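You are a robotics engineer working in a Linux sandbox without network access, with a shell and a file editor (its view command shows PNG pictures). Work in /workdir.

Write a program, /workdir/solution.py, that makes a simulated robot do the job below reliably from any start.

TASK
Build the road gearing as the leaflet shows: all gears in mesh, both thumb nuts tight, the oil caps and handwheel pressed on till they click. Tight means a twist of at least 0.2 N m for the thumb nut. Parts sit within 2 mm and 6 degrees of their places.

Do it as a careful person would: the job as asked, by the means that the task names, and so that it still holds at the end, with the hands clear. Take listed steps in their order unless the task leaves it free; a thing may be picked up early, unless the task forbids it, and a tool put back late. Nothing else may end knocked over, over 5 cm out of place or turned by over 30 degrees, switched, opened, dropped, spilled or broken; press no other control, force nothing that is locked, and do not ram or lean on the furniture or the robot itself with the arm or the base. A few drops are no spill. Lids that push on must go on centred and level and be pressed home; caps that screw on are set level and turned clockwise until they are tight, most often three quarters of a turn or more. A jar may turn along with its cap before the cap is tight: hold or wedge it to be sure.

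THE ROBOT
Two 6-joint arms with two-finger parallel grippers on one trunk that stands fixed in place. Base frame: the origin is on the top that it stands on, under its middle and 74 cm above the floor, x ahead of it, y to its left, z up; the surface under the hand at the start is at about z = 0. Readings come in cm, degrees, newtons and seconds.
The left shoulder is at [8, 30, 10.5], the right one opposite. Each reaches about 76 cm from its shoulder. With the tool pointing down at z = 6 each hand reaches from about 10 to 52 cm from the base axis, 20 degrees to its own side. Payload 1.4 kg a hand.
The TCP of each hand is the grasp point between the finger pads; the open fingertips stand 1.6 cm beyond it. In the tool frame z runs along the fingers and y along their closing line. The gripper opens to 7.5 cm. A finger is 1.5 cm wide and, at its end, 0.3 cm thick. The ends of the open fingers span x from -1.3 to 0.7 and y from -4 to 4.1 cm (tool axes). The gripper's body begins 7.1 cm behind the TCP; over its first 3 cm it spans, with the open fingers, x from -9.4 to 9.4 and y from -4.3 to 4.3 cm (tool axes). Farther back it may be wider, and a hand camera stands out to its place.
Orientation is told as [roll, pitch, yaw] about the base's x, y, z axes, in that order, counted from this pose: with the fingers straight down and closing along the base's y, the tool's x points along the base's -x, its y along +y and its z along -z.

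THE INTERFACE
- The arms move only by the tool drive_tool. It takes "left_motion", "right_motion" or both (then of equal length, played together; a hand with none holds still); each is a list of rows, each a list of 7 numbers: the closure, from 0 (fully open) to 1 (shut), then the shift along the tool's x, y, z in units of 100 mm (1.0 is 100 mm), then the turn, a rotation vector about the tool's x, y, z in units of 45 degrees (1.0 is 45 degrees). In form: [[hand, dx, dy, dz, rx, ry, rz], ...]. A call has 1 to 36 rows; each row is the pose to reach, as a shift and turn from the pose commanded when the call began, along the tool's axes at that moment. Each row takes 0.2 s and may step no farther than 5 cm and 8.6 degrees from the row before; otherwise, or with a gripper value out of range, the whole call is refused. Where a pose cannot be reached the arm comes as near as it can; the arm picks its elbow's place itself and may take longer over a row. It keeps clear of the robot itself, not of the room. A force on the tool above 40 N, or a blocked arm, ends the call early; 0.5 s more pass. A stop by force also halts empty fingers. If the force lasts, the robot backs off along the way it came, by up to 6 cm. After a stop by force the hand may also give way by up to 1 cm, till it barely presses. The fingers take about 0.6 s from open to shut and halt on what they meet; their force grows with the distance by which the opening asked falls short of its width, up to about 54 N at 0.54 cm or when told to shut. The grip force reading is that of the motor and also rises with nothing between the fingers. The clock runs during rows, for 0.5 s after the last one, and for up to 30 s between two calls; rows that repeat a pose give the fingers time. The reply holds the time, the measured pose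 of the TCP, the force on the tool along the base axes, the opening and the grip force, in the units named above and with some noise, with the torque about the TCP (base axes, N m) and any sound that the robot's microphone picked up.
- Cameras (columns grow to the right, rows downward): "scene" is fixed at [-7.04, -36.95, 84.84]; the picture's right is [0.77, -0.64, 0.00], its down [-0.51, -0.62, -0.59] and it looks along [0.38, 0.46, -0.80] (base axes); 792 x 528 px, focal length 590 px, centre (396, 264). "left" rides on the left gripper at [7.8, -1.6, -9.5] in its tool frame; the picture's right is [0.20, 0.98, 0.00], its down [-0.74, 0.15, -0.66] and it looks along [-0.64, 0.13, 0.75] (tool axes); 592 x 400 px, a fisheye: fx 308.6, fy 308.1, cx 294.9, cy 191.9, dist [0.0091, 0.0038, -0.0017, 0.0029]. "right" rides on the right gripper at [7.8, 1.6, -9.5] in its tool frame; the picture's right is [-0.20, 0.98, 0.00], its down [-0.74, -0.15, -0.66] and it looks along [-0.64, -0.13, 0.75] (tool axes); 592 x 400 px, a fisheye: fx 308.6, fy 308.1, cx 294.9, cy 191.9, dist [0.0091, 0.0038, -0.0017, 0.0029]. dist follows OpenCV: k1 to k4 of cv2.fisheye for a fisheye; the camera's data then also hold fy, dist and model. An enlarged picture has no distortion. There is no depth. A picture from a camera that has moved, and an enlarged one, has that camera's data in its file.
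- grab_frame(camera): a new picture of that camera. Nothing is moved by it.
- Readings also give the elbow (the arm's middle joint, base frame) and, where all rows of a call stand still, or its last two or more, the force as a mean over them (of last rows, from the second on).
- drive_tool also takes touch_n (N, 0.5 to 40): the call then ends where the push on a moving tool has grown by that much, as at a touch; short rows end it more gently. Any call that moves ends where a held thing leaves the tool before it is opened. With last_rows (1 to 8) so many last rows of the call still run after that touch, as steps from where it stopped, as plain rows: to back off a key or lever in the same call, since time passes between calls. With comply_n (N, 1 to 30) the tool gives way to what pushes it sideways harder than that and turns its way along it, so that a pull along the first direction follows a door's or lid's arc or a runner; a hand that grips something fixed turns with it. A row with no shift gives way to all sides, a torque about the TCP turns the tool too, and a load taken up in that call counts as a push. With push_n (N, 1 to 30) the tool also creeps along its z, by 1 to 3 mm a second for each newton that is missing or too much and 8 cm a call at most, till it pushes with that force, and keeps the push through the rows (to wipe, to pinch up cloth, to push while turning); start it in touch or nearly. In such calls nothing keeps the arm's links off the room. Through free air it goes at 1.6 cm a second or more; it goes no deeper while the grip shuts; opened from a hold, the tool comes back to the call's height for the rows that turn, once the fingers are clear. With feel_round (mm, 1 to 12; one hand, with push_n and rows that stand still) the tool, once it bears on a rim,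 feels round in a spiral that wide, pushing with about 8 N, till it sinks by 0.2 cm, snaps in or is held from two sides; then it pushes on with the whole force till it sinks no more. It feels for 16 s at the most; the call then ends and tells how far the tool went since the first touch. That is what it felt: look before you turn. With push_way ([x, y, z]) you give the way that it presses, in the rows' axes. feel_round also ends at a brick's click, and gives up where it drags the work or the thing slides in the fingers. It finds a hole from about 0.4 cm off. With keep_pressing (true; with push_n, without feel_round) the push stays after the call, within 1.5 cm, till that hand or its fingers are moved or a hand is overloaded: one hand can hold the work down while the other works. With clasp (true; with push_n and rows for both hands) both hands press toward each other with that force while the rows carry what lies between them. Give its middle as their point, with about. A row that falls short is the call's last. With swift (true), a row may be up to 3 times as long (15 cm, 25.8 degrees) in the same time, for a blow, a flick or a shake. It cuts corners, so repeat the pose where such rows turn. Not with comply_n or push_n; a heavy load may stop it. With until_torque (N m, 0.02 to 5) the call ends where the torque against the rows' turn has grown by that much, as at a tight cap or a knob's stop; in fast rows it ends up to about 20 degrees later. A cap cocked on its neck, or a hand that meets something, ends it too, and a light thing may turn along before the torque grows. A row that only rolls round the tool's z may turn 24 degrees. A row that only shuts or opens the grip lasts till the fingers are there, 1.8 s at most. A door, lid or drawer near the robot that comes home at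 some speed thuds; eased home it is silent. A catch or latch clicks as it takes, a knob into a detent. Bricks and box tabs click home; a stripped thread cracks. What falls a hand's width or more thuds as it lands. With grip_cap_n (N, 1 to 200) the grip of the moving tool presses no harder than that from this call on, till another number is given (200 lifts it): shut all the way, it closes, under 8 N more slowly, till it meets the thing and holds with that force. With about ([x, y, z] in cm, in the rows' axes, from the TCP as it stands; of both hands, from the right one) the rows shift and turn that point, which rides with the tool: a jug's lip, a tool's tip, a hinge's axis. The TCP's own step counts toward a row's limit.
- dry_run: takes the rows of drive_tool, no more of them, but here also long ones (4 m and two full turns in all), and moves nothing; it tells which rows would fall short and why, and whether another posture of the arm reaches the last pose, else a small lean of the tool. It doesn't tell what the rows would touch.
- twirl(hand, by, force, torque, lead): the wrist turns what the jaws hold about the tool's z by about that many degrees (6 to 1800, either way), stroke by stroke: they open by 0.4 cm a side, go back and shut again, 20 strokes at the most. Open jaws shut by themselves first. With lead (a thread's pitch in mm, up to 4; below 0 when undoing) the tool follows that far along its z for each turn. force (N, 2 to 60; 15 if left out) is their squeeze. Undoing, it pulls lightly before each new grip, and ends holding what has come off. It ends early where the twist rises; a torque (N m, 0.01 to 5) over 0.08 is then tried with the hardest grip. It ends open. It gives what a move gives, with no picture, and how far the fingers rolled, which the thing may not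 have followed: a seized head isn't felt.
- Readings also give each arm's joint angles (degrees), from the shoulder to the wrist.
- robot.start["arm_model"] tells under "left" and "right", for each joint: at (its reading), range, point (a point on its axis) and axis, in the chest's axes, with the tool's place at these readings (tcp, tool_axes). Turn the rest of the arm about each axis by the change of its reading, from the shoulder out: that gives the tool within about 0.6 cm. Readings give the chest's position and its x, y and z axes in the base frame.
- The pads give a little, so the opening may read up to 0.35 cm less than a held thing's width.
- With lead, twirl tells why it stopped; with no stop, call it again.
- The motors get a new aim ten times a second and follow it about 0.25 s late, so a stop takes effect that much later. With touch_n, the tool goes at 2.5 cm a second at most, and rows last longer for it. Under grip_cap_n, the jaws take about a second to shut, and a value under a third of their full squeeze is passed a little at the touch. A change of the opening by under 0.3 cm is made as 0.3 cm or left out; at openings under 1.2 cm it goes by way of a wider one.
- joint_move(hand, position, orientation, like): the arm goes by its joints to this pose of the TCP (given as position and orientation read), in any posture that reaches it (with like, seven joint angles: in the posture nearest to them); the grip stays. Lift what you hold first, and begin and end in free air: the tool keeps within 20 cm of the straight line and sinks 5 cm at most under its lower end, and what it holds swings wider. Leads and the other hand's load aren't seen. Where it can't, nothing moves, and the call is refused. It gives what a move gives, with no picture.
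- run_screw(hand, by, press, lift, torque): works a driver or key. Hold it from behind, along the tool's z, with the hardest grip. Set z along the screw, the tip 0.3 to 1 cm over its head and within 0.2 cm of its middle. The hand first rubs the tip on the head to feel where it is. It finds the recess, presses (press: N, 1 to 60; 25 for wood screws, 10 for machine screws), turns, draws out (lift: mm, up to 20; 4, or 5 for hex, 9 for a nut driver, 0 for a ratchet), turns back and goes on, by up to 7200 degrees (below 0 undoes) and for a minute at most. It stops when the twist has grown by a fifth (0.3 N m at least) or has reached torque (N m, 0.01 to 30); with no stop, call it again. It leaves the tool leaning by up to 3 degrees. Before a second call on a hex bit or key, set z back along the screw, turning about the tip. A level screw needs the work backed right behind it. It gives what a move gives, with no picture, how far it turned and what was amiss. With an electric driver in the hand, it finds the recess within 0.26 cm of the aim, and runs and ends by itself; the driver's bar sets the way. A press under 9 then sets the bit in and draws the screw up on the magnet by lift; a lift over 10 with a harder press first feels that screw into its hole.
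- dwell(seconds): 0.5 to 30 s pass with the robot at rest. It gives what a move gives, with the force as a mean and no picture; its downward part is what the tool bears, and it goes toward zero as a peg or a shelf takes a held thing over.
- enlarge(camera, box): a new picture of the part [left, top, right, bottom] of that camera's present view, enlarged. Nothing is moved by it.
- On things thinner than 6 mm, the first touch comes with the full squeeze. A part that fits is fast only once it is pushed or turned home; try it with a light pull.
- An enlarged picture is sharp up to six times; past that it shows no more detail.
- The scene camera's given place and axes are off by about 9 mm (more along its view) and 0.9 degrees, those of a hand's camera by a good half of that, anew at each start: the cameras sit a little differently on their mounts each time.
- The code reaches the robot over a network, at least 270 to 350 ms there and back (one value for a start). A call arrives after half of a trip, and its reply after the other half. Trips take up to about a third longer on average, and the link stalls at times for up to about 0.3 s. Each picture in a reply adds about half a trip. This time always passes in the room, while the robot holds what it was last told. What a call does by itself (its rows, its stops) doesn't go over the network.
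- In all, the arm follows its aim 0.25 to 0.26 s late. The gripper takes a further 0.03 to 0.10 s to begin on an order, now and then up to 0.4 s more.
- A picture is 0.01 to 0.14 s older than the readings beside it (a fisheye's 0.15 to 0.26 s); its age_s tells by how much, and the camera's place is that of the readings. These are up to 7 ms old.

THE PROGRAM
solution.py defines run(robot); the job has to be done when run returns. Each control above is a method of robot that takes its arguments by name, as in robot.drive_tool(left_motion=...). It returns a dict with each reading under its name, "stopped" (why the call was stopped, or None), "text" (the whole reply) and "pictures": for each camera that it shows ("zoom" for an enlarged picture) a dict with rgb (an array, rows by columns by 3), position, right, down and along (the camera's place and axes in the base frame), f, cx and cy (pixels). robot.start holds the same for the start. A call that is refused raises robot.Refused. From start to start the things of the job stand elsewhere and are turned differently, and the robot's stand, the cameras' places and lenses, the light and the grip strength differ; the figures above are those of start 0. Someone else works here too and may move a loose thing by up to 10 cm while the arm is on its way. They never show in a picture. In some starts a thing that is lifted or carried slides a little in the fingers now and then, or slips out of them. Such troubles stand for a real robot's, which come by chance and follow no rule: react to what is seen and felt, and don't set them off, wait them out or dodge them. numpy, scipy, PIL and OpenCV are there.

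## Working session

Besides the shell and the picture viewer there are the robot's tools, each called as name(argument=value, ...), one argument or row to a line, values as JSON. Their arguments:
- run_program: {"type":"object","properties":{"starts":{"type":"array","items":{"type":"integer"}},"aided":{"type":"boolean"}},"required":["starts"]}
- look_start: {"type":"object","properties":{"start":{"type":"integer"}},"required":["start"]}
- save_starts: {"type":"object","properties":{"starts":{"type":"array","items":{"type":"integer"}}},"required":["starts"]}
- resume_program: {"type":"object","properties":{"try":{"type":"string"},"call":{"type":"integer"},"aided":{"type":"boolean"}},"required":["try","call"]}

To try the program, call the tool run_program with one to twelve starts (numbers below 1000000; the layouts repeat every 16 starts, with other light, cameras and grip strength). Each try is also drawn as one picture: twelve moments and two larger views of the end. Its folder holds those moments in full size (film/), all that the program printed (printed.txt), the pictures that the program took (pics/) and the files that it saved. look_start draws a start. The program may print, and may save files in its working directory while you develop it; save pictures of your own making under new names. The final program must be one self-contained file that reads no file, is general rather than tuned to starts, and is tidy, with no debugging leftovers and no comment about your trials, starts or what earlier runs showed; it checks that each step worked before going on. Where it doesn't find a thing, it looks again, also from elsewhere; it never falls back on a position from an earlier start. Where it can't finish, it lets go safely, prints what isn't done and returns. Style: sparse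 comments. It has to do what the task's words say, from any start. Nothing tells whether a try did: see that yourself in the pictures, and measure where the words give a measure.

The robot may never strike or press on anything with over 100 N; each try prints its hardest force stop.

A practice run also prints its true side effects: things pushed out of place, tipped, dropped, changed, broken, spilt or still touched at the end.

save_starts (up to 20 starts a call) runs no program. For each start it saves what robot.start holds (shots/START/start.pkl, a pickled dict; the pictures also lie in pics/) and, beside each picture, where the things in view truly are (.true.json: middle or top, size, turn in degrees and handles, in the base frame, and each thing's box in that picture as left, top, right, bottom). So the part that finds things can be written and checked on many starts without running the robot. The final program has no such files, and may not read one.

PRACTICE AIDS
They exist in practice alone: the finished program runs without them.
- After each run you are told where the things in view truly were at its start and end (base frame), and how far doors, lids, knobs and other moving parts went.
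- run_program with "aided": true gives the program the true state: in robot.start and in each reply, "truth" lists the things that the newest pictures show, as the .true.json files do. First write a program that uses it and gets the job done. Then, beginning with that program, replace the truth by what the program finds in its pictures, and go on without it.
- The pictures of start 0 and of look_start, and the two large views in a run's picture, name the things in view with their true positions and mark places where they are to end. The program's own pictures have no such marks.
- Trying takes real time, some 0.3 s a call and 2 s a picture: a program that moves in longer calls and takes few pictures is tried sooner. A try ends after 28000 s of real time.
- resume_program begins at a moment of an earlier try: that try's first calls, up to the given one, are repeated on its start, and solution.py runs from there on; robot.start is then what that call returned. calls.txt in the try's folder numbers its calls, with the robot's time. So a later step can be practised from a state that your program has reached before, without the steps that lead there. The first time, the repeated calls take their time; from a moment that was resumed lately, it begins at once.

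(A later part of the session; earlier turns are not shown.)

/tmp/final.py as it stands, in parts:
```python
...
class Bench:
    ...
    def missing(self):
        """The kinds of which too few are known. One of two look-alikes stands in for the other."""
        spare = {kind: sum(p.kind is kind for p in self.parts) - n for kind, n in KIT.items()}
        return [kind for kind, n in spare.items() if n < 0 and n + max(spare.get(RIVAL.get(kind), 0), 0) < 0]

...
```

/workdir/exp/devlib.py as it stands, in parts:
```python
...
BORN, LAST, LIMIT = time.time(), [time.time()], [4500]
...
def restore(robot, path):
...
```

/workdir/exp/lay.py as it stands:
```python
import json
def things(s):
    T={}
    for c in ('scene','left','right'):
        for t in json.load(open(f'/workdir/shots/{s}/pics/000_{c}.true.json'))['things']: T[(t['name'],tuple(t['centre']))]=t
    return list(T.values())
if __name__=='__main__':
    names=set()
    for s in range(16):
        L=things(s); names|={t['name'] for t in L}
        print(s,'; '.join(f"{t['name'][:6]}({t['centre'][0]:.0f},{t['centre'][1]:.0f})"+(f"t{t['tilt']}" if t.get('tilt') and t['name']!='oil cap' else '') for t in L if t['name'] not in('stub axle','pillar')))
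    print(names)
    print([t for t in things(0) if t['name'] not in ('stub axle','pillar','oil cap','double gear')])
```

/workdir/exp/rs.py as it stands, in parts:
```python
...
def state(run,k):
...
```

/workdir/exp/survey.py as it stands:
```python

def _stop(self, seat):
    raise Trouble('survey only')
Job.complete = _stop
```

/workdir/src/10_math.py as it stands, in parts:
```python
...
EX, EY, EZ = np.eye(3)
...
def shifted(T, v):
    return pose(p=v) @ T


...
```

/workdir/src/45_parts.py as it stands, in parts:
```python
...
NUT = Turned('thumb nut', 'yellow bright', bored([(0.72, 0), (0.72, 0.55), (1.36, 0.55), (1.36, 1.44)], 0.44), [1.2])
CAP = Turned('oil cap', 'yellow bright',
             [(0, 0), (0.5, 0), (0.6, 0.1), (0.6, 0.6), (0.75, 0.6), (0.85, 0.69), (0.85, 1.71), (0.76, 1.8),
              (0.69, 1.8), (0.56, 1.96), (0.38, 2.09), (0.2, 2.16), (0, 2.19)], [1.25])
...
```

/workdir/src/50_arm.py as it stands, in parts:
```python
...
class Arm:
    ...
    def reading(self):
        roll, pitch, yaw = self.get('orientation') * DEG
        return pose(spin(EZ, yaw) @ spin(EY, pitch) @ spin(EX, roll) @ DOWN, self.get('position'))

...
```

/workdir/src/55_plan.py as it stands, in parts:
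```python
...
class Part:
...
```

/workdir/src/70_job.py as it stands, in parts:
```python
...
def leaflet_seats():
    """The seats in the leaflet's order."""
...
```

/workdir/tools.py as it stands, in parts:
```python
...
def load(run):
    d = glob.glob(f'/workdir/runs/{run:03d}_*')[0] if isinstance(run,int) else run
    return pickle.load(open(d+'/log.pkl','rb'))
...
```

run_program(
  starts=[294,287],
)

```text
start 294: the program ran to its end; ended at 326 s after 157 calls; force stops 0; side effects: none; picture: runs/048_start294/film.png
truly, at the start (base frame, cm): stub axle middle [34.5, -21.8, 3.7], turned -90.0 degrees; stub axle middle [34.5, -26.0, 3.7], turned -90.0 degrees; stub axle middle [34.5, -30.2, 3.7], turned -90.0 degrees; pinion shaft middle [11.6, -14.7, 1.3], turned 71.0 degrees; short spacer middle [43.5, 4.1, 0.5], turned -10.0 degrees; tall spacer middle [15.7, -10.2, 1.0], turned -113.0 degrees; double gear middle [20.1, 29.1, 1.6], turned 71.0 degrees; double gear middle [30.8, 33.4, 1.6], turned -10.0 degrees; final drive gear middle [42.4, 24.6, 1.1], turned -100.0 degrees; bearing bridge middle [34.5, 4.3, 1.6], turned 81.0 degrees; pillar middle [28.5, -22.5, 4.6], turned -90.0 degrees; pillar middle [28.5, -29.5, 4.6], turned -90.0 degrees; thumb nut middle [7.1, 7.0, 0.7], turned 60.0 degrees; thumb nut middle [45.9, -6.0, 0.7], turned -87.0 degrees; oil cap middle [34.9, -17.5, 0.9], turned -152.0 degrees; oil cap middle [53.5, -24.6, 0.9], turned -14.0 degrees
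truly, at the end (base frame, cm): stub axle middle [34.5, -21.8, 3.7], turned -90.0 degrees; stub axle middle [34.5, -26.0, 3.7], turned -90.0 degrees; stub axle middle [34.5, -30.2, 3.7], turned -90.0 degrees; pinion shaft middle [11.6, -14.7, 1.3], turned 71.0 degrees; short spacer middle [43.5, 4.1, 0.5], turned -10.0 degrees; tall spacer middle [15.7, -10.2, 1.0], turned -113.0 degrees; double gear middle [20.1, 29.1, 1.6], turned 71.0 degrees; double gear middle [30.8, 33.4, 1.6], turned -10.0 degrees; final drive gear middle [42.4, 24.6, 1.1], turned -100.0 degrees; bearing bridge middle [34.5, 4.3, 1.6], turned 81.0 degrees; pillar middle [28.5, -22.5, 4.6], turned -90.0 degrees; pillar middle [28.5, -29.5, 4.6], turned -90.0 degrees; thumb nut middle [7.1, 7.0, 0.7], turned 60.0 degrees; thumb nut middle [45.9, -6.0, 0.7], turned -87.0 degrees; oil cap middle [34.9, -17.5, 0.9], turned -152.0 degrees; oil cap middle [53.5, -24.6, 0.9], turned -14.0 degrees
Stopped, as survey only. Not done: pinion shaft, stub axle, stub axle, stub axle, short spacer, tall spacer, double gear, double gear, final drive gear, pillar, pillar, bearing bridge, thumb nut, thumb nut, handwheel, oil cap, oil cap, oil cap

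start 287: the program ran to its end; ended at 270 s after 124 calls; force stops 0; side effects: none; picture: runs/048_start287/film.png
truly, at the start (base frame, cm): stub axle middle [34.5, -21.8, 3.7], turned -90.0 degrees; stub axle middle [34.5, -26.0, 3.7], turned -90.0 degrees; stub axle middle [34.5, -30.2, 3.7], turned -90.0 degrees; pinion shaft middle [30.6, -19.8, 3.0], turned -44.0 degrees; short spacer middle [42.4, 17.5, 0.5], turned 134.0 degrees; tall spacer middle [43.8, 2.7, 1.0], turned -146.0 degrees; double gear middle [2.5, 10.9, 1.6], turned 85.0 degrees; double gear middle [32.7, 24.5, 1.6], turned 157.0 degrees; final drive gear middle [43.5, 32.9, 1.1], turned 3.0 degrees; bearing bridge middle [33.6, 1.9, 1.4], turned 96.0 degrees; pillar middle [28.5, -22.5, 4.6], turned -90.0 degrees; pillar middle [28.5, -29.5, 4.6], turned -90.0 degrees; thumb nut middle [44.6, -12.1, 0.7], turned 76.0 degrees; thumb nut middle [4.3, -15.9, 0.7], turned 92.0 degrees; oil cap middle [16.3, -6.1, 0.9], turned 63.0 degrees; oil cap middle [13.9, -9.7, 0.9], turned -167.0 degrees
truly, at the end (base frame, cm): stub axle middle [34.5, -21.8, 3.7], turned -90.0 degrees; stub axle middle [34.5, -26.0, 3.7], turned -90.0 degrees; stub axle middle [34.5, -30.2, 3.7], turned -90.0 degrees; pinion shaft middle [30.6, -19.8, 3.0], turned -44.0 degrees; short spacer middle [42.4, 17.5, 0.5], turned 134.0 degrees; tall spacer middle [43.8, 2.7, 1.0], turned -146.0 degrees; double gear middle [2.5, 10.9, 1.6], turned 85.0 degrees; double gear middle [32.7, 24.5, 1.6], turned 157.0 degrees; final drive gear middle [43.5, 32.9, 1.1], turned 3.0 degrees; bearing bridge middle [33.6, 1.9, 1.4], turned 96.0 degrees; pillar middle [28.5, -22.5, 4.6], turned -90.0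 degrees; pillar middle [28.5, -29.5, 4.6], turned -90.0 degrees; thumb nut middle [44.6, -12.1, 0.7], turned 76.0 degrees; thumb nut middle [4.3, -15.9, 0.7], turned 92.0 degrees; oil cap middle [16.3, -6.1, 0.9], turned 63.0 degrees; oil cap middle [13.9, -9.7, 0.9], turned -167.0 degrees
Stopped, as survey only. Not done: pinion shaft, stub axle, stub axle, stub axle, short spacer, tall spacer, double gear, double gear, final drive gear, pillar, pillar, bearing bridge, thumb nut, thumb nut, handwheel, oil cap, oil cap, oil cap
```

```bash
cd /workdir; for r in runs/048_*; do grep -h "calibrated\|station" $r/log.txt | cut -c1-150; grep -h "  bed" $r/log.txt | head -18 | tr -d '\n' | tr -s ' '; echo; done; ./py - <<'EOF'
from rs import *
for r in ('048_start287','048_start294'):
    job=state(r,'end'); print(r,[(p.kind.name,(p.centre+[25.5,-0.55,0]).round(1).tolist()) for p in job.parts],[k.name for k in job.missing()])
EOF
grep -n -A45 "def way_to_shove" src/60_hands.py | cut -c1-150 | head -48
```

```text
station [0.83, 0.56] [-0.02, 0.03, 0.02]
calibrated left 8 True [0.85, 0.19, -0.35, -6.7, -0.7, -0.88] [-0.59, -0.11, 0.41] [-7.36, 0.89, 0.07]
calibrated right 7 True [0.36, 0.52, -1.0, -0.4, -0.47, -2.75] [-0.1, -0.17, -0.11] [-4.48, 0.63, -0.52]
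 bed 191 0.51 bed 305 0.93 bed 254 0.88 bed 258 0.69 bed 288 0.94 bed 298 0.8 bed 281 0.88 bed 278 0.74 bed 277 0.74 bed 334 0.89 bed 271 0.83 bed 225 0.64 bed 354 0.94 bed 284 0.86 bed 282 0.83 bed 87 0.85 bed 65 0.87 bed 67 0.93
station [0.96, 0.68] [0.04, -0.18, 0.34]
calibrated left 7 True [-0.66, 0.42, -0.54, 3.27, 0.2, -0.25] [0.12, -0.06, -0.08] [2.2, 0.2, -0.5]
calibrated right 9 True [-0.45, 0.65, -0.8, 2.79, -1.95, 2.85] [1.01, 0.14, -1.3] [1.22, 0.69, -0.49]
 bed 254 0.75 bed 304 0.95 bed 310 0.82 bed 242 0.79 bed 268 0.88 bed 295 0.9 bed 295 0.87 bed 214 0.61 bed 341 0.91 bed 44 0.14 bed 232 0.62 bed 328 0.87 bed 318 0.88 bed 324 0.86 bed 269 0.76 bed 191 0.65
048_start287 [('stub axle', [34.2, -30.1, 3.6]), ('stub axle', [34.1, -25.9, 3.6]), ('pillar', [28.2, -29.5, 4.6]), ('pillar', [28.1, -22.5, 4.6]), ('stub axle', [34.1, -21.7, 3.6]), ('bearing bridge', [33.6, 1.8, 1.0]), ('tall spacer', [43.7, 2.6, 1.0]), ('thumb nut', [44.5, -12.1, 0.7]), ('short spacer', [42.3, 17.4, 0.5]), ('thumb nut', [4.3, -15.9, 0.7]), ('double gear', [32.6, 24.3, 1.6]), ('handwheel', [40.3, -28.3, 2.9]), ('final drive gear', [43.3, 32.5, 1.1]), ('oil cap', [16.4, -6.2, 0.9]), ('oil cap', [14.0, -9.7, 0.8]), ('oil cap', [28.5, -33.3, 0.9]), ('pinion shaft', [30.7, -20.0, 2.6]), ('double gear', [2.5, 10.7, 1.5])] []
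048_start294 [('stub axle', [34.5, -30.1, 3.6]), ('stub axle', [34.5, -25.9, 3.6]), ('stub axle', [34.5, -21.7, 3.7]), ('pillar', [28.5, -29.5, 4.6]), ('pillar', [28.5, -22.5, 4.6]), ('oil cap', [15.9, 2.8, 0.8]), ('tall spacer', [15.7, -10.2, 1.0]), ('thumb nut', [7.2, 6.9, 0.7]), ('pinion shaft', [11.6, -14.7, 1.5]), ('short spacer', [35.3, -17.9, 0.5]), ('thumb nut', [45.8, -5.9, 0.7]), ('double gear', [30.8, 33.2, 1.5]), ('handwheel', [39.4, -27.9, 2.9]), ('oil cap', [53.3, -24.5, 0.9]), ('final drive gear', [42.3, 24.5, 1.1]), ('bearing bridge', [34.9, 8.0, 1.5]), ('short spacer', [43.2, 4.1, 0.4]), ('double gear', [19.9, 29.3, 1.6]), ('short spacer', [40.9, 1.4, 0.5]), ('short spacer', [41.2, 5.5, 0.5])] ['oil cap']
613:    def way_to_shove(self, part):
614-        """An arm, and its tool's poses before and after it has shoved a part toward open ground with the shut fingertips."""
615-        s, ways, steps = scatter(40000), ring(around(24)), np.arange(0.5, 16, 0.1)[:, None, None]
616-        middle, k = part.centre + max(0.65 - part.centre[2], -0.2) * EZ, np.arange(len(s)) % 24
617-        behind = steps.ravel()[(part.kind.solid.at(part.T).distance(middle - steps * ways) > 0.6).argmax(0)]
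618-        swept = apply(part.T, part.kind.skin) + np.linspace(0.5, 4, 8)[:, None, None, None] * ways[:, None]
619-        space = self.obstacles(part).distance(swept).min(2)
620-        R = spin(EZ, s[:, 0] * np.pi) @ spin(EX, s[:, 1] * 62 * DEG) @ spin(EY, (15 + 35 * s[:, 2]) * DEG) @ DOWN
621-        starts = pose(R, middle - (behind[k] + 0.4 * (1 + s[:, 3]))[:, None] * ways[k]) @ pose(p=-FINGERTIP)
622-        ends, facing = shifted(starts, 5 * ways[k]), (ways[k, None] @ R)[:, 0]
623-        # The part must not lie behind the fingers, where the camera cannot see it.
624-        some = np.flatnonzero((space.min(0) > -0.15)[k] & (facing[:, 0] > -0.4))
625-        costs, options = (s[:, 3] - space[-1, k] - 2 * np.abs(facing[:, 1]) + 3 * R[:, 2, 2])[some], []
626-        for arm in self.arms:
627-            cost = costs + sum(2 * reach_costs(arm, poses[some], solid, np.zeros(len(some)), (0.0, 3.0), arm.caution / 2)
628-                               for poses, solid in ((starts, self.solid()), (ends, self.solid(part))))
629-            options += [(cost[n], arm, starts[some[n]], ends[some[n]]) for n in np.argsort(cost)[:1] if cost[n] < np.inf]
630-        if not options:
631-            raise Trouble(f'there is no way to take or to move the {part.kind.name}')
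632-        return min(options, key=lambda o: o[0])[1:]
633-
634-    def shove(self, part):
635-        arm, start, end = self.way_to_shove(part)
636-        log('SHOVE', part.kind.name, arm.name, part.centre, (end - start)[:3, 3], 'z', start[:3, 2], 'own', self_room(arm, arm.inverse(start)[None
637-        arm.grip(0, 15)
638-        self.go(arm, arm.inverse(shifted(start, 3 * EZ)))
639-        way, was = (end - start)[:3, 3], part.centre
640-        self.recheck(arm, part)
641-        start = shifted(start, part.centre - was)
642-        arm.move(shifted(start, 2.5 * EZ), learn=0.7)
643-        for touch in (9, 13):
644-            if not arm.sink(start, 0.5, touch_n=touch, learn=0):
645-                break
646-        log('  down', (arm.T - start)[:3, 3], arm.get('contact_force'))
647-        arm.move(shifted(start, way + max((arm.T - start)[2, 3], 0) * EZ), pace=0.25, touch_n=15, learn=0)
648-        log('  shoved', (arm.T - start)[:3, 3], arm.get('contact_force'))
649-        arm.lift(3.0)
650-        part.T = shifted(part.T, 0.8 * way)
651-
652-    def plan(self, parts, seat):
653-        """The next move that brings one of the parts toward the seat, or None."""
654-        kind, takes, puts = seat.kind, {}, {}
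655-        wanted = np.abs(grasps_of(kind).pitch) <= 30 if kind is NUT else grasps_of(kind).pitch > -50
656-        for part in parts:
657-            solid = self.solid(part)
658-            takes[part] = self.takes(part, solid)
```

```bash
cd /workdir && cat > exp/i1.py <<'EOF'

def resumed(robot):
    path = '/workdir/runs/048_start294/state_end.pkl'
    job = restore(robot, path); job.seats = leaflet_seats(); job.parts = []
    for s in job.seats[:-1]:
        s.part = Part(s.kind, shifted(s.T, (-0.7 if s.kind is NUT else 0) * EZ), s, True); s.done = True; job.parts.append(s.part)
    for a in job.arms: a.reply = robot.start; a.command = a.reading(); a.opening = a.gap; a.fix = np.eye(4)
    job.last_seen[CAP] = np.array([-14.0, 23.5, 0]); job.lost = CAP
    robot.start = dict(pickle.load(open(os.path.dirname(path) + '/start.pkl', 'rb')))
    pickle.dump(robot.start, open('start.pkl', 'wb'))
    return job
LIMIT[0] = 900
EOF
./mk exp/full.py exp/i1.py; tail -2 runs/046_start294/calls.txt
```

```text
1082 2373.2 s enlarge
1083 2382.3 s drive_tool
```

resume_program(
  try="046_start294",
  call=1083,
)

```text
start 294: the program did not end by itself; ended at 2400 s after 7 calls; force stops 0; side effects: none; picture: runs/049_start294/film.png
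truly, at the start (base frame, cm): stub axle middle [34.5, -21.8, 3.7], turned -90.0 degrees; stub axle middle [34.5, -26.0, 3.7], turned -90.0 degrees; stub axle middle [34.5, -30.2, 3.7], turned -90.0 degrees; pinion shaft middle [11.6, -14.7, 1.3], turned 71.0 degrees; short spacer middle [43.5, 4.1, 0.5], turned -10.0 degrees; tall spacer middle [15.7, -10.2, 1.0], turned -113.0 degrees; double gear middle [20.1, 29.1, 1.6], turned 71.0 degrees; double gear middle [30.8, 33.4, 1.6], turned -10.0 degrees; final drive gear middle [42.4, 24.6, 1.1], turned -100.0 degrees; bearing bridge middle [34.5, 4.3, 1.6], turned 81.0 degrees; pillar middle [28.5, -22.5, 4.6], turned -90.0 degrees; pillar middle [28.5, -29.5, 4.6], turned -90.0 degrees; thumb nut middle [7.1, 7.0, 0.7], turned 60.0 degrees; thumb nut middle [45.9, -6.0, 0.7], turned -87.0 degrees; oil cap middle [34.9, -17.5, 0.9], turned -152.0 degrees; oil cap middle [53.5, -24.6, 0.9], turned -14.0 degrees
truly, at the end (base frame, cm): short spacer middle [25.5, -2.6, 4.1], turned 110.0 degrees; double gear middle [25.5, -2.5, 6.2], turned 74.0 degrees; double gear middle [25.5, 2.6, 5.2], turned -53.0 degrees; final drive gear middle [25.5, -7.7, 6.7], turned -135.0 degrees; bearing bridge middle [25.5, -0.6, 8.5], turned -90.0 degrees; pillar middle [25.5, -13.2, 5.2], turned 61.0 degrees; thumb nut middle [25.5, -13.2, 9.3], turned -133.0 degrees; thumb nut middle [25.5, 12.0, 9.3], turned 53.0 degrees; oil cap middle [25.5, -2.5, 9.7], turned -6.0 degrees; oil cap middle [11.5, 23.0, 0.9], turned 6.0 degrees; flywheel middle [26.5, 53.6, 6.1], turned 90.0 degrees; end cap middle [39.5, 54.8, 4.4], turned 90.0 degrees; spoke middle [22.6, -70.0, 1.8], turned -90.0 degrees; spoke middle [19.0, -70.0,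 1.8], turned -90.0 degrees; spoke middle [15.4, -70.0, 1.8], turned -90.0 degrees; small crankshaft middle [38.0, 75.7, 3.4], turned 180.0 degrees
```

```bash
cd /workdir; ls runs/049_start294; cat runs/049_start294/printed.txt | tail; cut -c1-200 runs/049_start294/log.txt | tail -30; tail -8 runs/049_start294/calls.txt
```

```text
calls.txt
film
film.png
log.pkl
log.txt
pics
printed.txt
solution.py
start.pkl
state_17.pkl
CHECKPOINT 17 call 0 t 0 real 1506
   #0 explore
    guess short spacer lies 0.32 0.65
    guess oil cap lies 0.41 0.83
    guess oil cap  0.33 0.57
    guess short spacer  0.18 0.48
  found oil cap [-14.03, 24.07, 0.88] 0.83
  found None [-13.38, 24.5, 0.0] 0.55
  bed 13 1.0
  bridge 0 0.0
  sight [0.0, 0.0, 0.0] [0.0, 0.0, 0.0]
   #5 sight
WATCHDOG   File "solution.py", line 964, in travel
    stopped = self.follow(joint_path([self.q, *stops]), pace)
  File "solution.py", line 955, in follow
    stopped = self.play(np.vstack([self.read_joints(self.command), path[1:] + lead]), pace, **options)
  File "solution.py", line 950, in play
    return self.drive(poses + poses[-1:] * rest, **options)
  File "solution.py", line 924, in drive
    self.reply = self.robot.drive_tool(**{f'{self.name}_motion': rows}, **options)
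  File "solution.py", line 3146, in call
    self.n += 1; LAST[0] = time.time(); out = f(**k); LAST[0] = time.time(); self.t = out.get('t', self.t); self.last = out
    nap()

1083 2382.3 s drive_tool
1084 2389.2 s drive_tool
1085 2389.6 s grab_frame
1086 2390.2 s enlarge
1087 2392.0 s drive_tool
1088 2392.3 s grab_frame
1089 2392.8 s enlarge
1090 2399.6 s drive_tool
```

```bash
cd /workdir && ls && cat exp/i1.py && ls runs | tail -5 && wc -l src/*.py
```

```text
__pycache__
bak
dev.py
dev0.py
e1
e5
exp
final
lb
lg
lt
mk
pics
py
resume.txt
runs
shots
show
sm
solution.py
src
start0
tools.py
v

def resumed(robot):
    path = '/workdir/runs/048_start294/state_end.pkl'
    job = restore(robot, path); job.seats = leaflet_seats(); job.parts = []
    for s in job.seats[:-1]:
        s.part = Part(s.kind, shifted(s.T, (-0.7 if s.kind is NUT else 0) * EZ), s, True); s.done = True; job.parts.append(s.part)
    for a in job.arms: a.reply = robot.start; a.command = a.reading(); a.opening = a.gap; a.fix = np.eye(4)
    job.last_seen[CAP] = np.array([-14.0, 23.5, 0]); job.lost = CAP
    robot.start = dict(pickle.load(open(os.path.dirname(path) + '/start.pkl', 'rb')))
    pickle.dump(robot.start, open('start.pkl', 'wb'))
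    return job
LIMIT[0] = 900
046_start299
047_start287
048_start287
048_start294
049_start294
   126 src/10_math.py
    44 src/20_kin.py
    96 src/25_solid.py
   189 src/30_view.py
    52 src/40_bed.py
   243 src/45_parts.py
   273 src/50_arm.py
   204 src/55_plan.py
    78 src/57_chart.py
   329 src/58_bench.py
   208 src/59_stray.py
   906 src/60_hands.py
   364 src/70_job.py
    48 src/base0.py
    62 src/cam.py
    56 src/kin0.py
  3278 total
```

```bash
cd /workdir && cat mk final
```

```text
#!/bin/bash
cd /workdir; cat src/[0-9]*.py exp/devlib.py "$@" > solution.py; python3 -m py_compile solution.py
#!/bin/bash
# final build: src without the log/note lines; reports unused names
cd /workdir; OUT=${1:-solution.py}
cat src/[0-9]*.py | grep -vE '^\s*\[?(log|note)\(' | sed -e :a -e '/^\n*$/{$d;N;ba' -e '}' > $OUT
python3 - $OUT <<'PY'
import ast,sys,re,builtins,collections
s=open(sys.argv[1]).read(); t=ast.parse(s); words=collections.Counter(re.findall(r'\w+',s))
for f in ast.walk(t):
    if isinstance(f,ast.FunctionDef):
        st={n.id for n in ast.walk(f) if isinstance(n,ast.Name) and isinstance(n.ctx,ast.Store)}|{a.arg for a in f.args.args}|{h.name for h in ast.walk(f) if isinstance(h,ast.ExceptHandler) and h.name}
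        ld={n.id for n in ast.walk(f) if isinstance(n,ast.Name) and isinstance(n.ctx,ast.Load)}
        if st-ld-{'_','self'}: print('unused in',f.name,st-ld-{'_','self'})
print('once:',[w for w in {n.name for n in ast.walk(t) if isinstance(n,(ast.FunctionDef,ast.ClassDef))}|{n.id for b in t.body if isinstance(b,ast.Assign) for n in ast.walk(b) if isinstance(n,ast.Name) and isinstance(n.ctx,ast.Store)}|{n.attr for n in ast.walk(t) if isinstance(n,ast.Attribute) and isinstance(n.ctx,ast.Store)}|{(a.asname or a.name) for n in t.body if isinstance(n,(ast.Import,ast.ImportFrom)) for a in n.names} if words[w]==1])
known={n.id for n in ast.walk(t) if isinstance(n,ast.Name) and isinstance(n.ctx,ast.Store)}|{n.name for n in ast.walk(t) if isinstance(n,(ast.FunctionDef,ast.ClassDef,ast.ExceptHandler))}|{n.arg for n in ast.walk(t) if isinstance(n,ast.arg)}|{(a.asname or a.name) for n in t.body if isinstance(n,(ast.Import,ast.ImportFrom)) for a in n.names}|set(dir(builtins))
print('undefined:',{n.id for n in ast.walk(t) if isinstance(n,ast.Name)}-known, 'lines',s.count('\n'),'widest',max(map(len,s.split('\n'))))
PY
```

```bash
cd /workdir && sed -i 's/LIMIT\[0\] = 900/LIMIT[0] = 3000/' exp/i1.py && ./mk exp/full.py && timeout 300 ./py exp/t1.py 0 6 9 15 | grep END; mkdir -p bak/src_s && cp src/*.py bak/src_s/ && ./final bak/final_s.py; ./mk exp/full.py exp/i1.py; grep -n "LIMIT" exp/devlib.py exp/full.py
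```

```text
END ALL DONE t 1381.2 calls 602
END ALL DONE t 1570.1 calls 665
END ALL DONE t 1458.6 calls 620
END ALL DONE t 1459.1 calls 625
once: ['run', '__add__']
undefined: set() lines 3059 widest 132
exp/devlib.py:2:BORN, LAST, LIMIT = time.time(), [time.time()], [4500]
exp/devlib.py:5:    if time.time() - LAST[0] > 400 or time.time() - BORN > LIMIT[0]:
```

```bash
cd /workdir && grep -n "def way_to_shove" -A75 src/60_hands.py
```

```text
613:    def way_to_shove(self, part):
614-        """An arm, and its tool's poses before and after it has shoved a part toward open ground with the shut fingertips."""
615-        s, ways, steps = scatter(40000), ring(around(24)), np.arange(0.5, 16, 0.1)[:, None, None]
616-        middle, k = part.centre + max(0.65 - part.centre[2], -0.2) * EZ, np.arange(len(s)) % 24
617-        behind = steps.ravel()[(part.kind.solid.at(part.T).distance(middle - steps * ways) > 0.6).argmax(0)]
618-        swept = apply(part.T, part.kind.skin) + np.linspace(0.5, 4, 8)[:, None, None, None] * ways[:, None]
619-        space = self.obstacles(part).distance(swept).min(2)
620-        R = spin(EZ, s[:, 0] * np.pi) @ spin(EX, s[:, 1] * 62 * DEG) @ spin(EY, (15 + 35 * s[:, 2]) * DEG) @ DOWN
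621-        starts = pose(R, middle - (behind[k] + 0.4 * (1 + s[:, 3]))[:, None] * ways[k]) @ pose(p=-FINGERTIP)
622-        ends, facing = shifted(starts, 5 * ways[k]), (ways[k, None] @ R)[:, 0]
623-        # The part must not lie behind the fingers, where the camera cannot see it.
624-        some = np.flatnonzero((space.min(0) > -0.15)[k] & (facing[:, 0] > -0.4))
625-        costs, options = (s[:, 3] - space[-1, k] - 2 * np.abs(facing[:, 1]) + 3 * R[:, 2, 2])[some], []
626-        for arm in self.arms:
627-            cost = costs + sum(2 * reach_costs(arm, poses[some], solid, np.zeros(len(some)), (0.0, 3.0), arm.caution / 2)
628-                               for poses, solid in ((starts, self.solid()), (ends, self.solid(part))))
629-            options += [(cost[n], arm, starts[some[n]], ends[some[n]]) for n in np.argsort(cost)[:1] if cost[n] < np.inf]
630-        if not options:
631-            raise Trouble(f'there is no way to take or to move the {part.kind.name}')
632-        return min(options, key=lambda o: o[0])[1:]
633-
634-    def shove(self, part):
635-        arm, start, end = self.way_to_shove(part)
636-        log('SHOVE', part.kind.name, arm.name, part.centre, (end - start)[:3, 3], 'z', start[:3, 2], 'own', self_room(arm, arm.inverse(start)[None], 0) + arm.caution)
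637-        arm.grip(0, 15)
638-        self.go(arm, arm.inverse(shifted(start, 3 * EZ)))
639-        way, was = (end - start)[:3, 3], part.centre
640-        self.recheck(arm, part)
641-        start = shifted(start, part.centre - was)
642-        arm.move(shifted(start, 2.5 * EZ), learn=0.7)
643-        for touch in (9, 13):
644-            if not arm.sink(start, 0.5, touch_n=touch, learn=0):
645-                break
646-        log('  down', (arm.T - start)[:3, 3], arm.get('contact_force'))
647-        arm.move(shifted(start, way + max((arm.T - start)[2, 3], 0) * EZ), pace=0.25, touch_n=15, learn=0)
648-        log('  shoved', (arm.T - start)[:3, 3], arm.get('contact_force'))
649-        arm.lift(3.0)
650-        part.T = shifted(part.T, 0.8 * way)
651-
652-    def plan(self, parts, seat):
653-        """The next move that brings one of the parts toward the seat, or None."""
654-        kind, takes, puts = seat.kind, {}, {}
655-        wanted = np.abs(grasps_of(kind).pitch) <= 30 if kind is NUT else grasps_of(kind).pitch > -50
656-        for part in parts:
657-            solid = self.solid(part)
658-            takes[part] = self.takes(part, solid)
659-            puts[part] = [way_to_hold(arm, kind, seat.T, solid, seat.entry - seat.z + 1.5, 0.8, wanted) for arm in self.arms]
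660-
661-        def onward(part, T):
662-            ways = [way_to_hold(w.arm, kind, T, self.solid(part), 3.0, 1.1, w.cost < np.inf) for w in puts[part]]
663-            plan = best_plan(part, ways, puts[part])
664-            return plan.cost if plan else np.inf
665-        best = cheapest(best_plan(part, takes[part], puts[part]) for part in parts)
666-        if best:
667-            best.seat = seat if np.allclose(best.goal, seat.T) else None
668-            if best.cost < 8 or best.part.moves >= 2:
669-                return best
670-        for part in sorted(filter(takes.get, parts), key=lambda p: p.moves):
671-            best = cheapest((best, self.relay(part, takes[part], functools.partial(onward, part))))
672-            if best:
673-                return best
674-        for give, part in itertools.product((0.0, 0.15, 0.3), parts):
675-            best = self.rescue(part, give, functools.partial(onward, part)) or self.unblock(part, give)
676-            if best:
677-                log('RESCUE', give, best.part.kind.name, 'opening', best.opening, 'width', best.width)
678-                return best
679-        return None
680-
681-    def fetch(self, plan):
682-        """Takes the part as planned. False if a closer look calls for a new plan."""
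683-        arm, part, kind = plan.arm, plan.part, plan.part.kind
684-        lift, back = hover_lift(kind, part.T, plan.pick, self.way_out(part) - 1) * EZ, 2.0 * on_its_back(kind, part.T)
685-        while arm.slack(arm.inverse(shifted(plan.pick, lift + 0.5 * EZ))) > 3 * DEG and lift[2] < self.way_out(part):
686-            lift = lift + 0.5 * EZ
687-        arm.opening = min(plan.opening, FULL_GAP)
688-        self.go(arm, arm.inverse(shifted(drawn_back(plan.pick, back), lift)))
```

resume_program(
  try="046_start294",
  call=1083,
)

```text
start 294: the program ran to its end; ended at 2623 s after 84 calls; force stops 0; side effects: none; picture: runs/050_start294/film.png
truly, at the start (base frame, cm): stub axle middle [34.5, -21.8, 3.7], turned -90.0 degrees; stub axle middle [34.5, -26.0, 3.7], turned -90.0 degrees; stub axle middle [34.5, -30.2, 3.7], turned -90.0 degrees; pinion shaft middle [11.6, -14.7, 1.3], turned 71.0 degrees; short spacer middle [43.5, 4.1, 0.5], turned -10.0 degrees; tall spacer middle [15.7, -10.2, 1.0], turned -113.0 degrees; double gear middle [20.1, 29.1, 1.6], turned 71.0 degrees; double gear middle [30.8, 33.4, 1.6], turned -10.0 degrees; final drive gear middle [42.4, 24.6, 1.1], turned -100.0 degrees; bearing bridge middle [34.5, 4.3, 1.6], turned 81.0 degrees; pillar middle [28.5, -22.5, 4.6], turned -90.0 degrees; pillar middle [28.5, -29.5, 4.6], turned -90.0 degrees; thumb nut middle [7.1, 7.0, 0.7], turned 60.0 degrees; thumb nut middle [45.9, -6.0, 0.7], turned -87.0 degrees; oil cap middle [34.9, -17.5, 0.9], turned -152.0 degrees; oil cap middle [53.5, -24.6, 0.9], turned -14.0 degrees
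truly, at the end (base frame, cm): pinion shaft middle [25.5, 7.7, 6.2], turned 124.0 degrees; double gear middle [25.5, -2.5, 6.2], turned 74.0 degrees; double gear middle [25.5, 2.6, 5.2], turned -53.0 degrees; final drive gear middle [25.5, -7.7, 6.7], turned -135.0 degrees; bearing bridge middle [25.5, -0.6, 8.5], turned -90.0 degrees; pillar middle [25.5, -13.2, 5.2], turned 61.0 degrees; pillar middle [25.5, 12.0, 5.2], turned 60.0 degrees; thumb nut middle [25.5, -13.2, 9.3], turned -133.0 degrees; oil cap middle [25.5, -2.5, 9.7], turned -6.0 degrees; oil cap middle [11.5, 23.0, 0.9], turned 6.0 degrees; flywheel middle [26.5, 53.6, 6.1], turned 90.0 degrees; end cap middle [39.5, 54.8, 4.4], turned 90.0 degrees; spoke middle [22.6, -70.0, 1.8], turned -90.0 degrees; spoke middle [19.0, -70.0, 1.8], turned -90.0 degrees; spoke middle [15.4, -70.0, 1.8], turned -90.0 degrees; small crankshaft middle [38.0, 75.7, 3.4], turned 180.0 degrees
Trying again, as the left arm was stopped: out of reach.
Trying again, as the left arm was stopped: out of reach.
Trying again, as there is no way to take the oil cap.
Trying again, as the left arm was stopped: out of reach.
Trying again, as the left arm was stopped: out of reach.
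Trying again, as the left arm was stopped: out of reach.
Trying again, as the left arm was stopped: out of reach.
Trying again, as the left arm was stopped: out of reach.
Trying again, as there is no way to take the oil cap.
Trying again, as the left arm was stopped: out of reach.
Trying again, as the left arm was stopped: out of reach.
Stopped, as the left arm was stopped: out of reach. Not done: oil cap
```

```bash
cd /workdir && cut -c1-220 runs/050_start294/log.txt | head -60; sed -n 1,20p runs/050_start294/calls.txt | cut -c1-200 | head -5; tail -85 runs/050_start294/calls.txt | cut -c1-200 | head -40
```

```text
CHECKPOINT 17 call 0 t 0 real 4
   #0 explore
    guess short spacer lies 0.31 0.63
    guess oil cap lies 0.4 0.82
    guess oil cap  0.35 0.6
    guess short spacer  0.22 0.51
  found oil cap [-13.97, 24.06, 0.88] 0.82
  found None [-13.38, 24.5, 0.0] 0.55
  bed 10 1.0
  bridge 0 0.0
  sight [0.0, 0.0, 0.0] [0.0, 0.0, 0.0]
   #5 sight
  bed 35 0.95
  bridge 14 1.0
  sight [-0.29, -0.07, -0.29] [0.23, -0.11, -0.22]
   #6 sight
  bed 63 0.86
  bridge 3 0.38
  sight [-0.03, 0.12, -0.01] [0.37, -0.21, -0.52]
   #7 sight
   #8 hunt
   #9 hunt
   #10 hunt
EXAMINE oil cap [-13.97, 24.06, 0.88] found 0.84 [-14.07, 23.48, 0.85] tilt 90.0 True
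RESCUE 0.0 oil cap opening 2.8 width 2.19
RELAY oil cap -7.15 left cost 11.62 from [-14.07, 23.48, 0.85] to [-16.84, 10.3, 0.85] slant [31.85, 2.3] t 2407.9
   #11 look
  look [0.49] [-0.26, 0.0, 0.18]
  stopped: out of reach [0.1, 0.3, 0.7]
TROUBLE the left arm was stopped: out of reach  ['advance:2833', 'fetch:2536', 'approach:996']
RESCUE 0.15 oil cap opening 2.8 width 2.19
RELAY oil cap -7.15 left cost 13.89 from [-14.34, 23.48, 0.86] to [-13.84, 10.3, 0.85] slant [34.2, 5.78] t 2421.8
  stopped: out of reach [0.4, 0.9, -0.2]
TROUBLE the left arm was stopped: out of reach  ['advance:2833', 'fetch:2530', 'go:1869', 'travel:966']
TROUBLE there is no way to take the oil cap  ['advance:2831']
   #12 explore
    guess short spacer lies 0.3 0.61
    guess oil cap lies 0.39 0.81
    guess oil cap  0.34 0.59
    guess short spacer  0.2 0.47
  found oil cap [-13.97, 24.07, 0.88] 0.81
  found None [-13.38, 24.5, 0.0] 0.55
  bed 6 1.0
  bridge 0 0.0
  sight [0.0, 0.0, 0.0] [0.0, 0.0, 0.0]
   #17 sight
  bed 34 0.97
  bridge 9 0.75
  sight [-0.31, -0.08, -0.28] [0.21, -0.12, -0.22]
   #18 sight
  bed 60 0.9
  bridge 20 0.8
  sight [0.22, -0.37, -0.12] [0.49, 0.35, 0.01]
   #19 sight
   #20 hunt
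   #21 hunt
   #22 hunt
EXAMINE oil cap [-13.97, 24.07, 0.88] found 1.06 [-14.0, 23.4, 0.85] tilt 90.0 True
RESCUE 0.3 oil cap opening 2.6 width 2.19
RELAY oil cap -7.15 left cost 12.86 from [-14.0, 23.4, 0.85] to [-13.84, 10.3, 0.85] slant [22.89, 6.31] t 2463.0
1 3.9 s drive_tool
2 7.9 s drive_tool
3 10.6 s drive_tool
4 11.8 s drive_tool
5 12.1 s grab_frame
1083 2382.3 s drive_tool
1084 2389.2 s drive_tool
1085 2389.5 s grab_frame
1086 2390.1 s enlarge
1087 2391.9 s drive_tool
1088 2392.3 s grab_frame
1089 2392.7 s enlarge
1090 2399.4 s drive_tool
1091 2403.7 s drive_tool
1092 2404.0 s grab_frame
1093 2404.5 s enlarge
1094 2407.9 s drive_tool
1095 2408.3 s grab_frame
1096 2408.8 s enlarge
1097 2420.2 s drive_tool
1098 2420.5 s enlarge
1099 2421.8 s drive_tool
1100 2424.3 s drive_tool
1101 2430.1 s drive_tool
1102 2437.0 s drive_tool
1103 2437.3 s grab_frame
1104 2437.8 s enlarge
1105 2439.6 s drive_tool
1106 2439.9 s grab_frame
1107 2440.4 s enlarge
1108 2447.1 s drive_tool
1109 2451.3 s drive_tool
1110 2451.6 s grab_frame
1111 2452.1 s enlarge
1112 2456.6 s drive_tool
1113 2463.0 s drive_tool
1114 2463.3 s grab_frame
1115 2463.8 s enlarge
1116 2478.6 s drive_tool
1117 2482.6 s drive_tool
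1118 2488.8 s drive_tool
1119 2490.0 s drive_tool
1120 2491.4 s drive_tool
1121 2496.6 s drive_tool
1122 2497.6 s drive_tool
```

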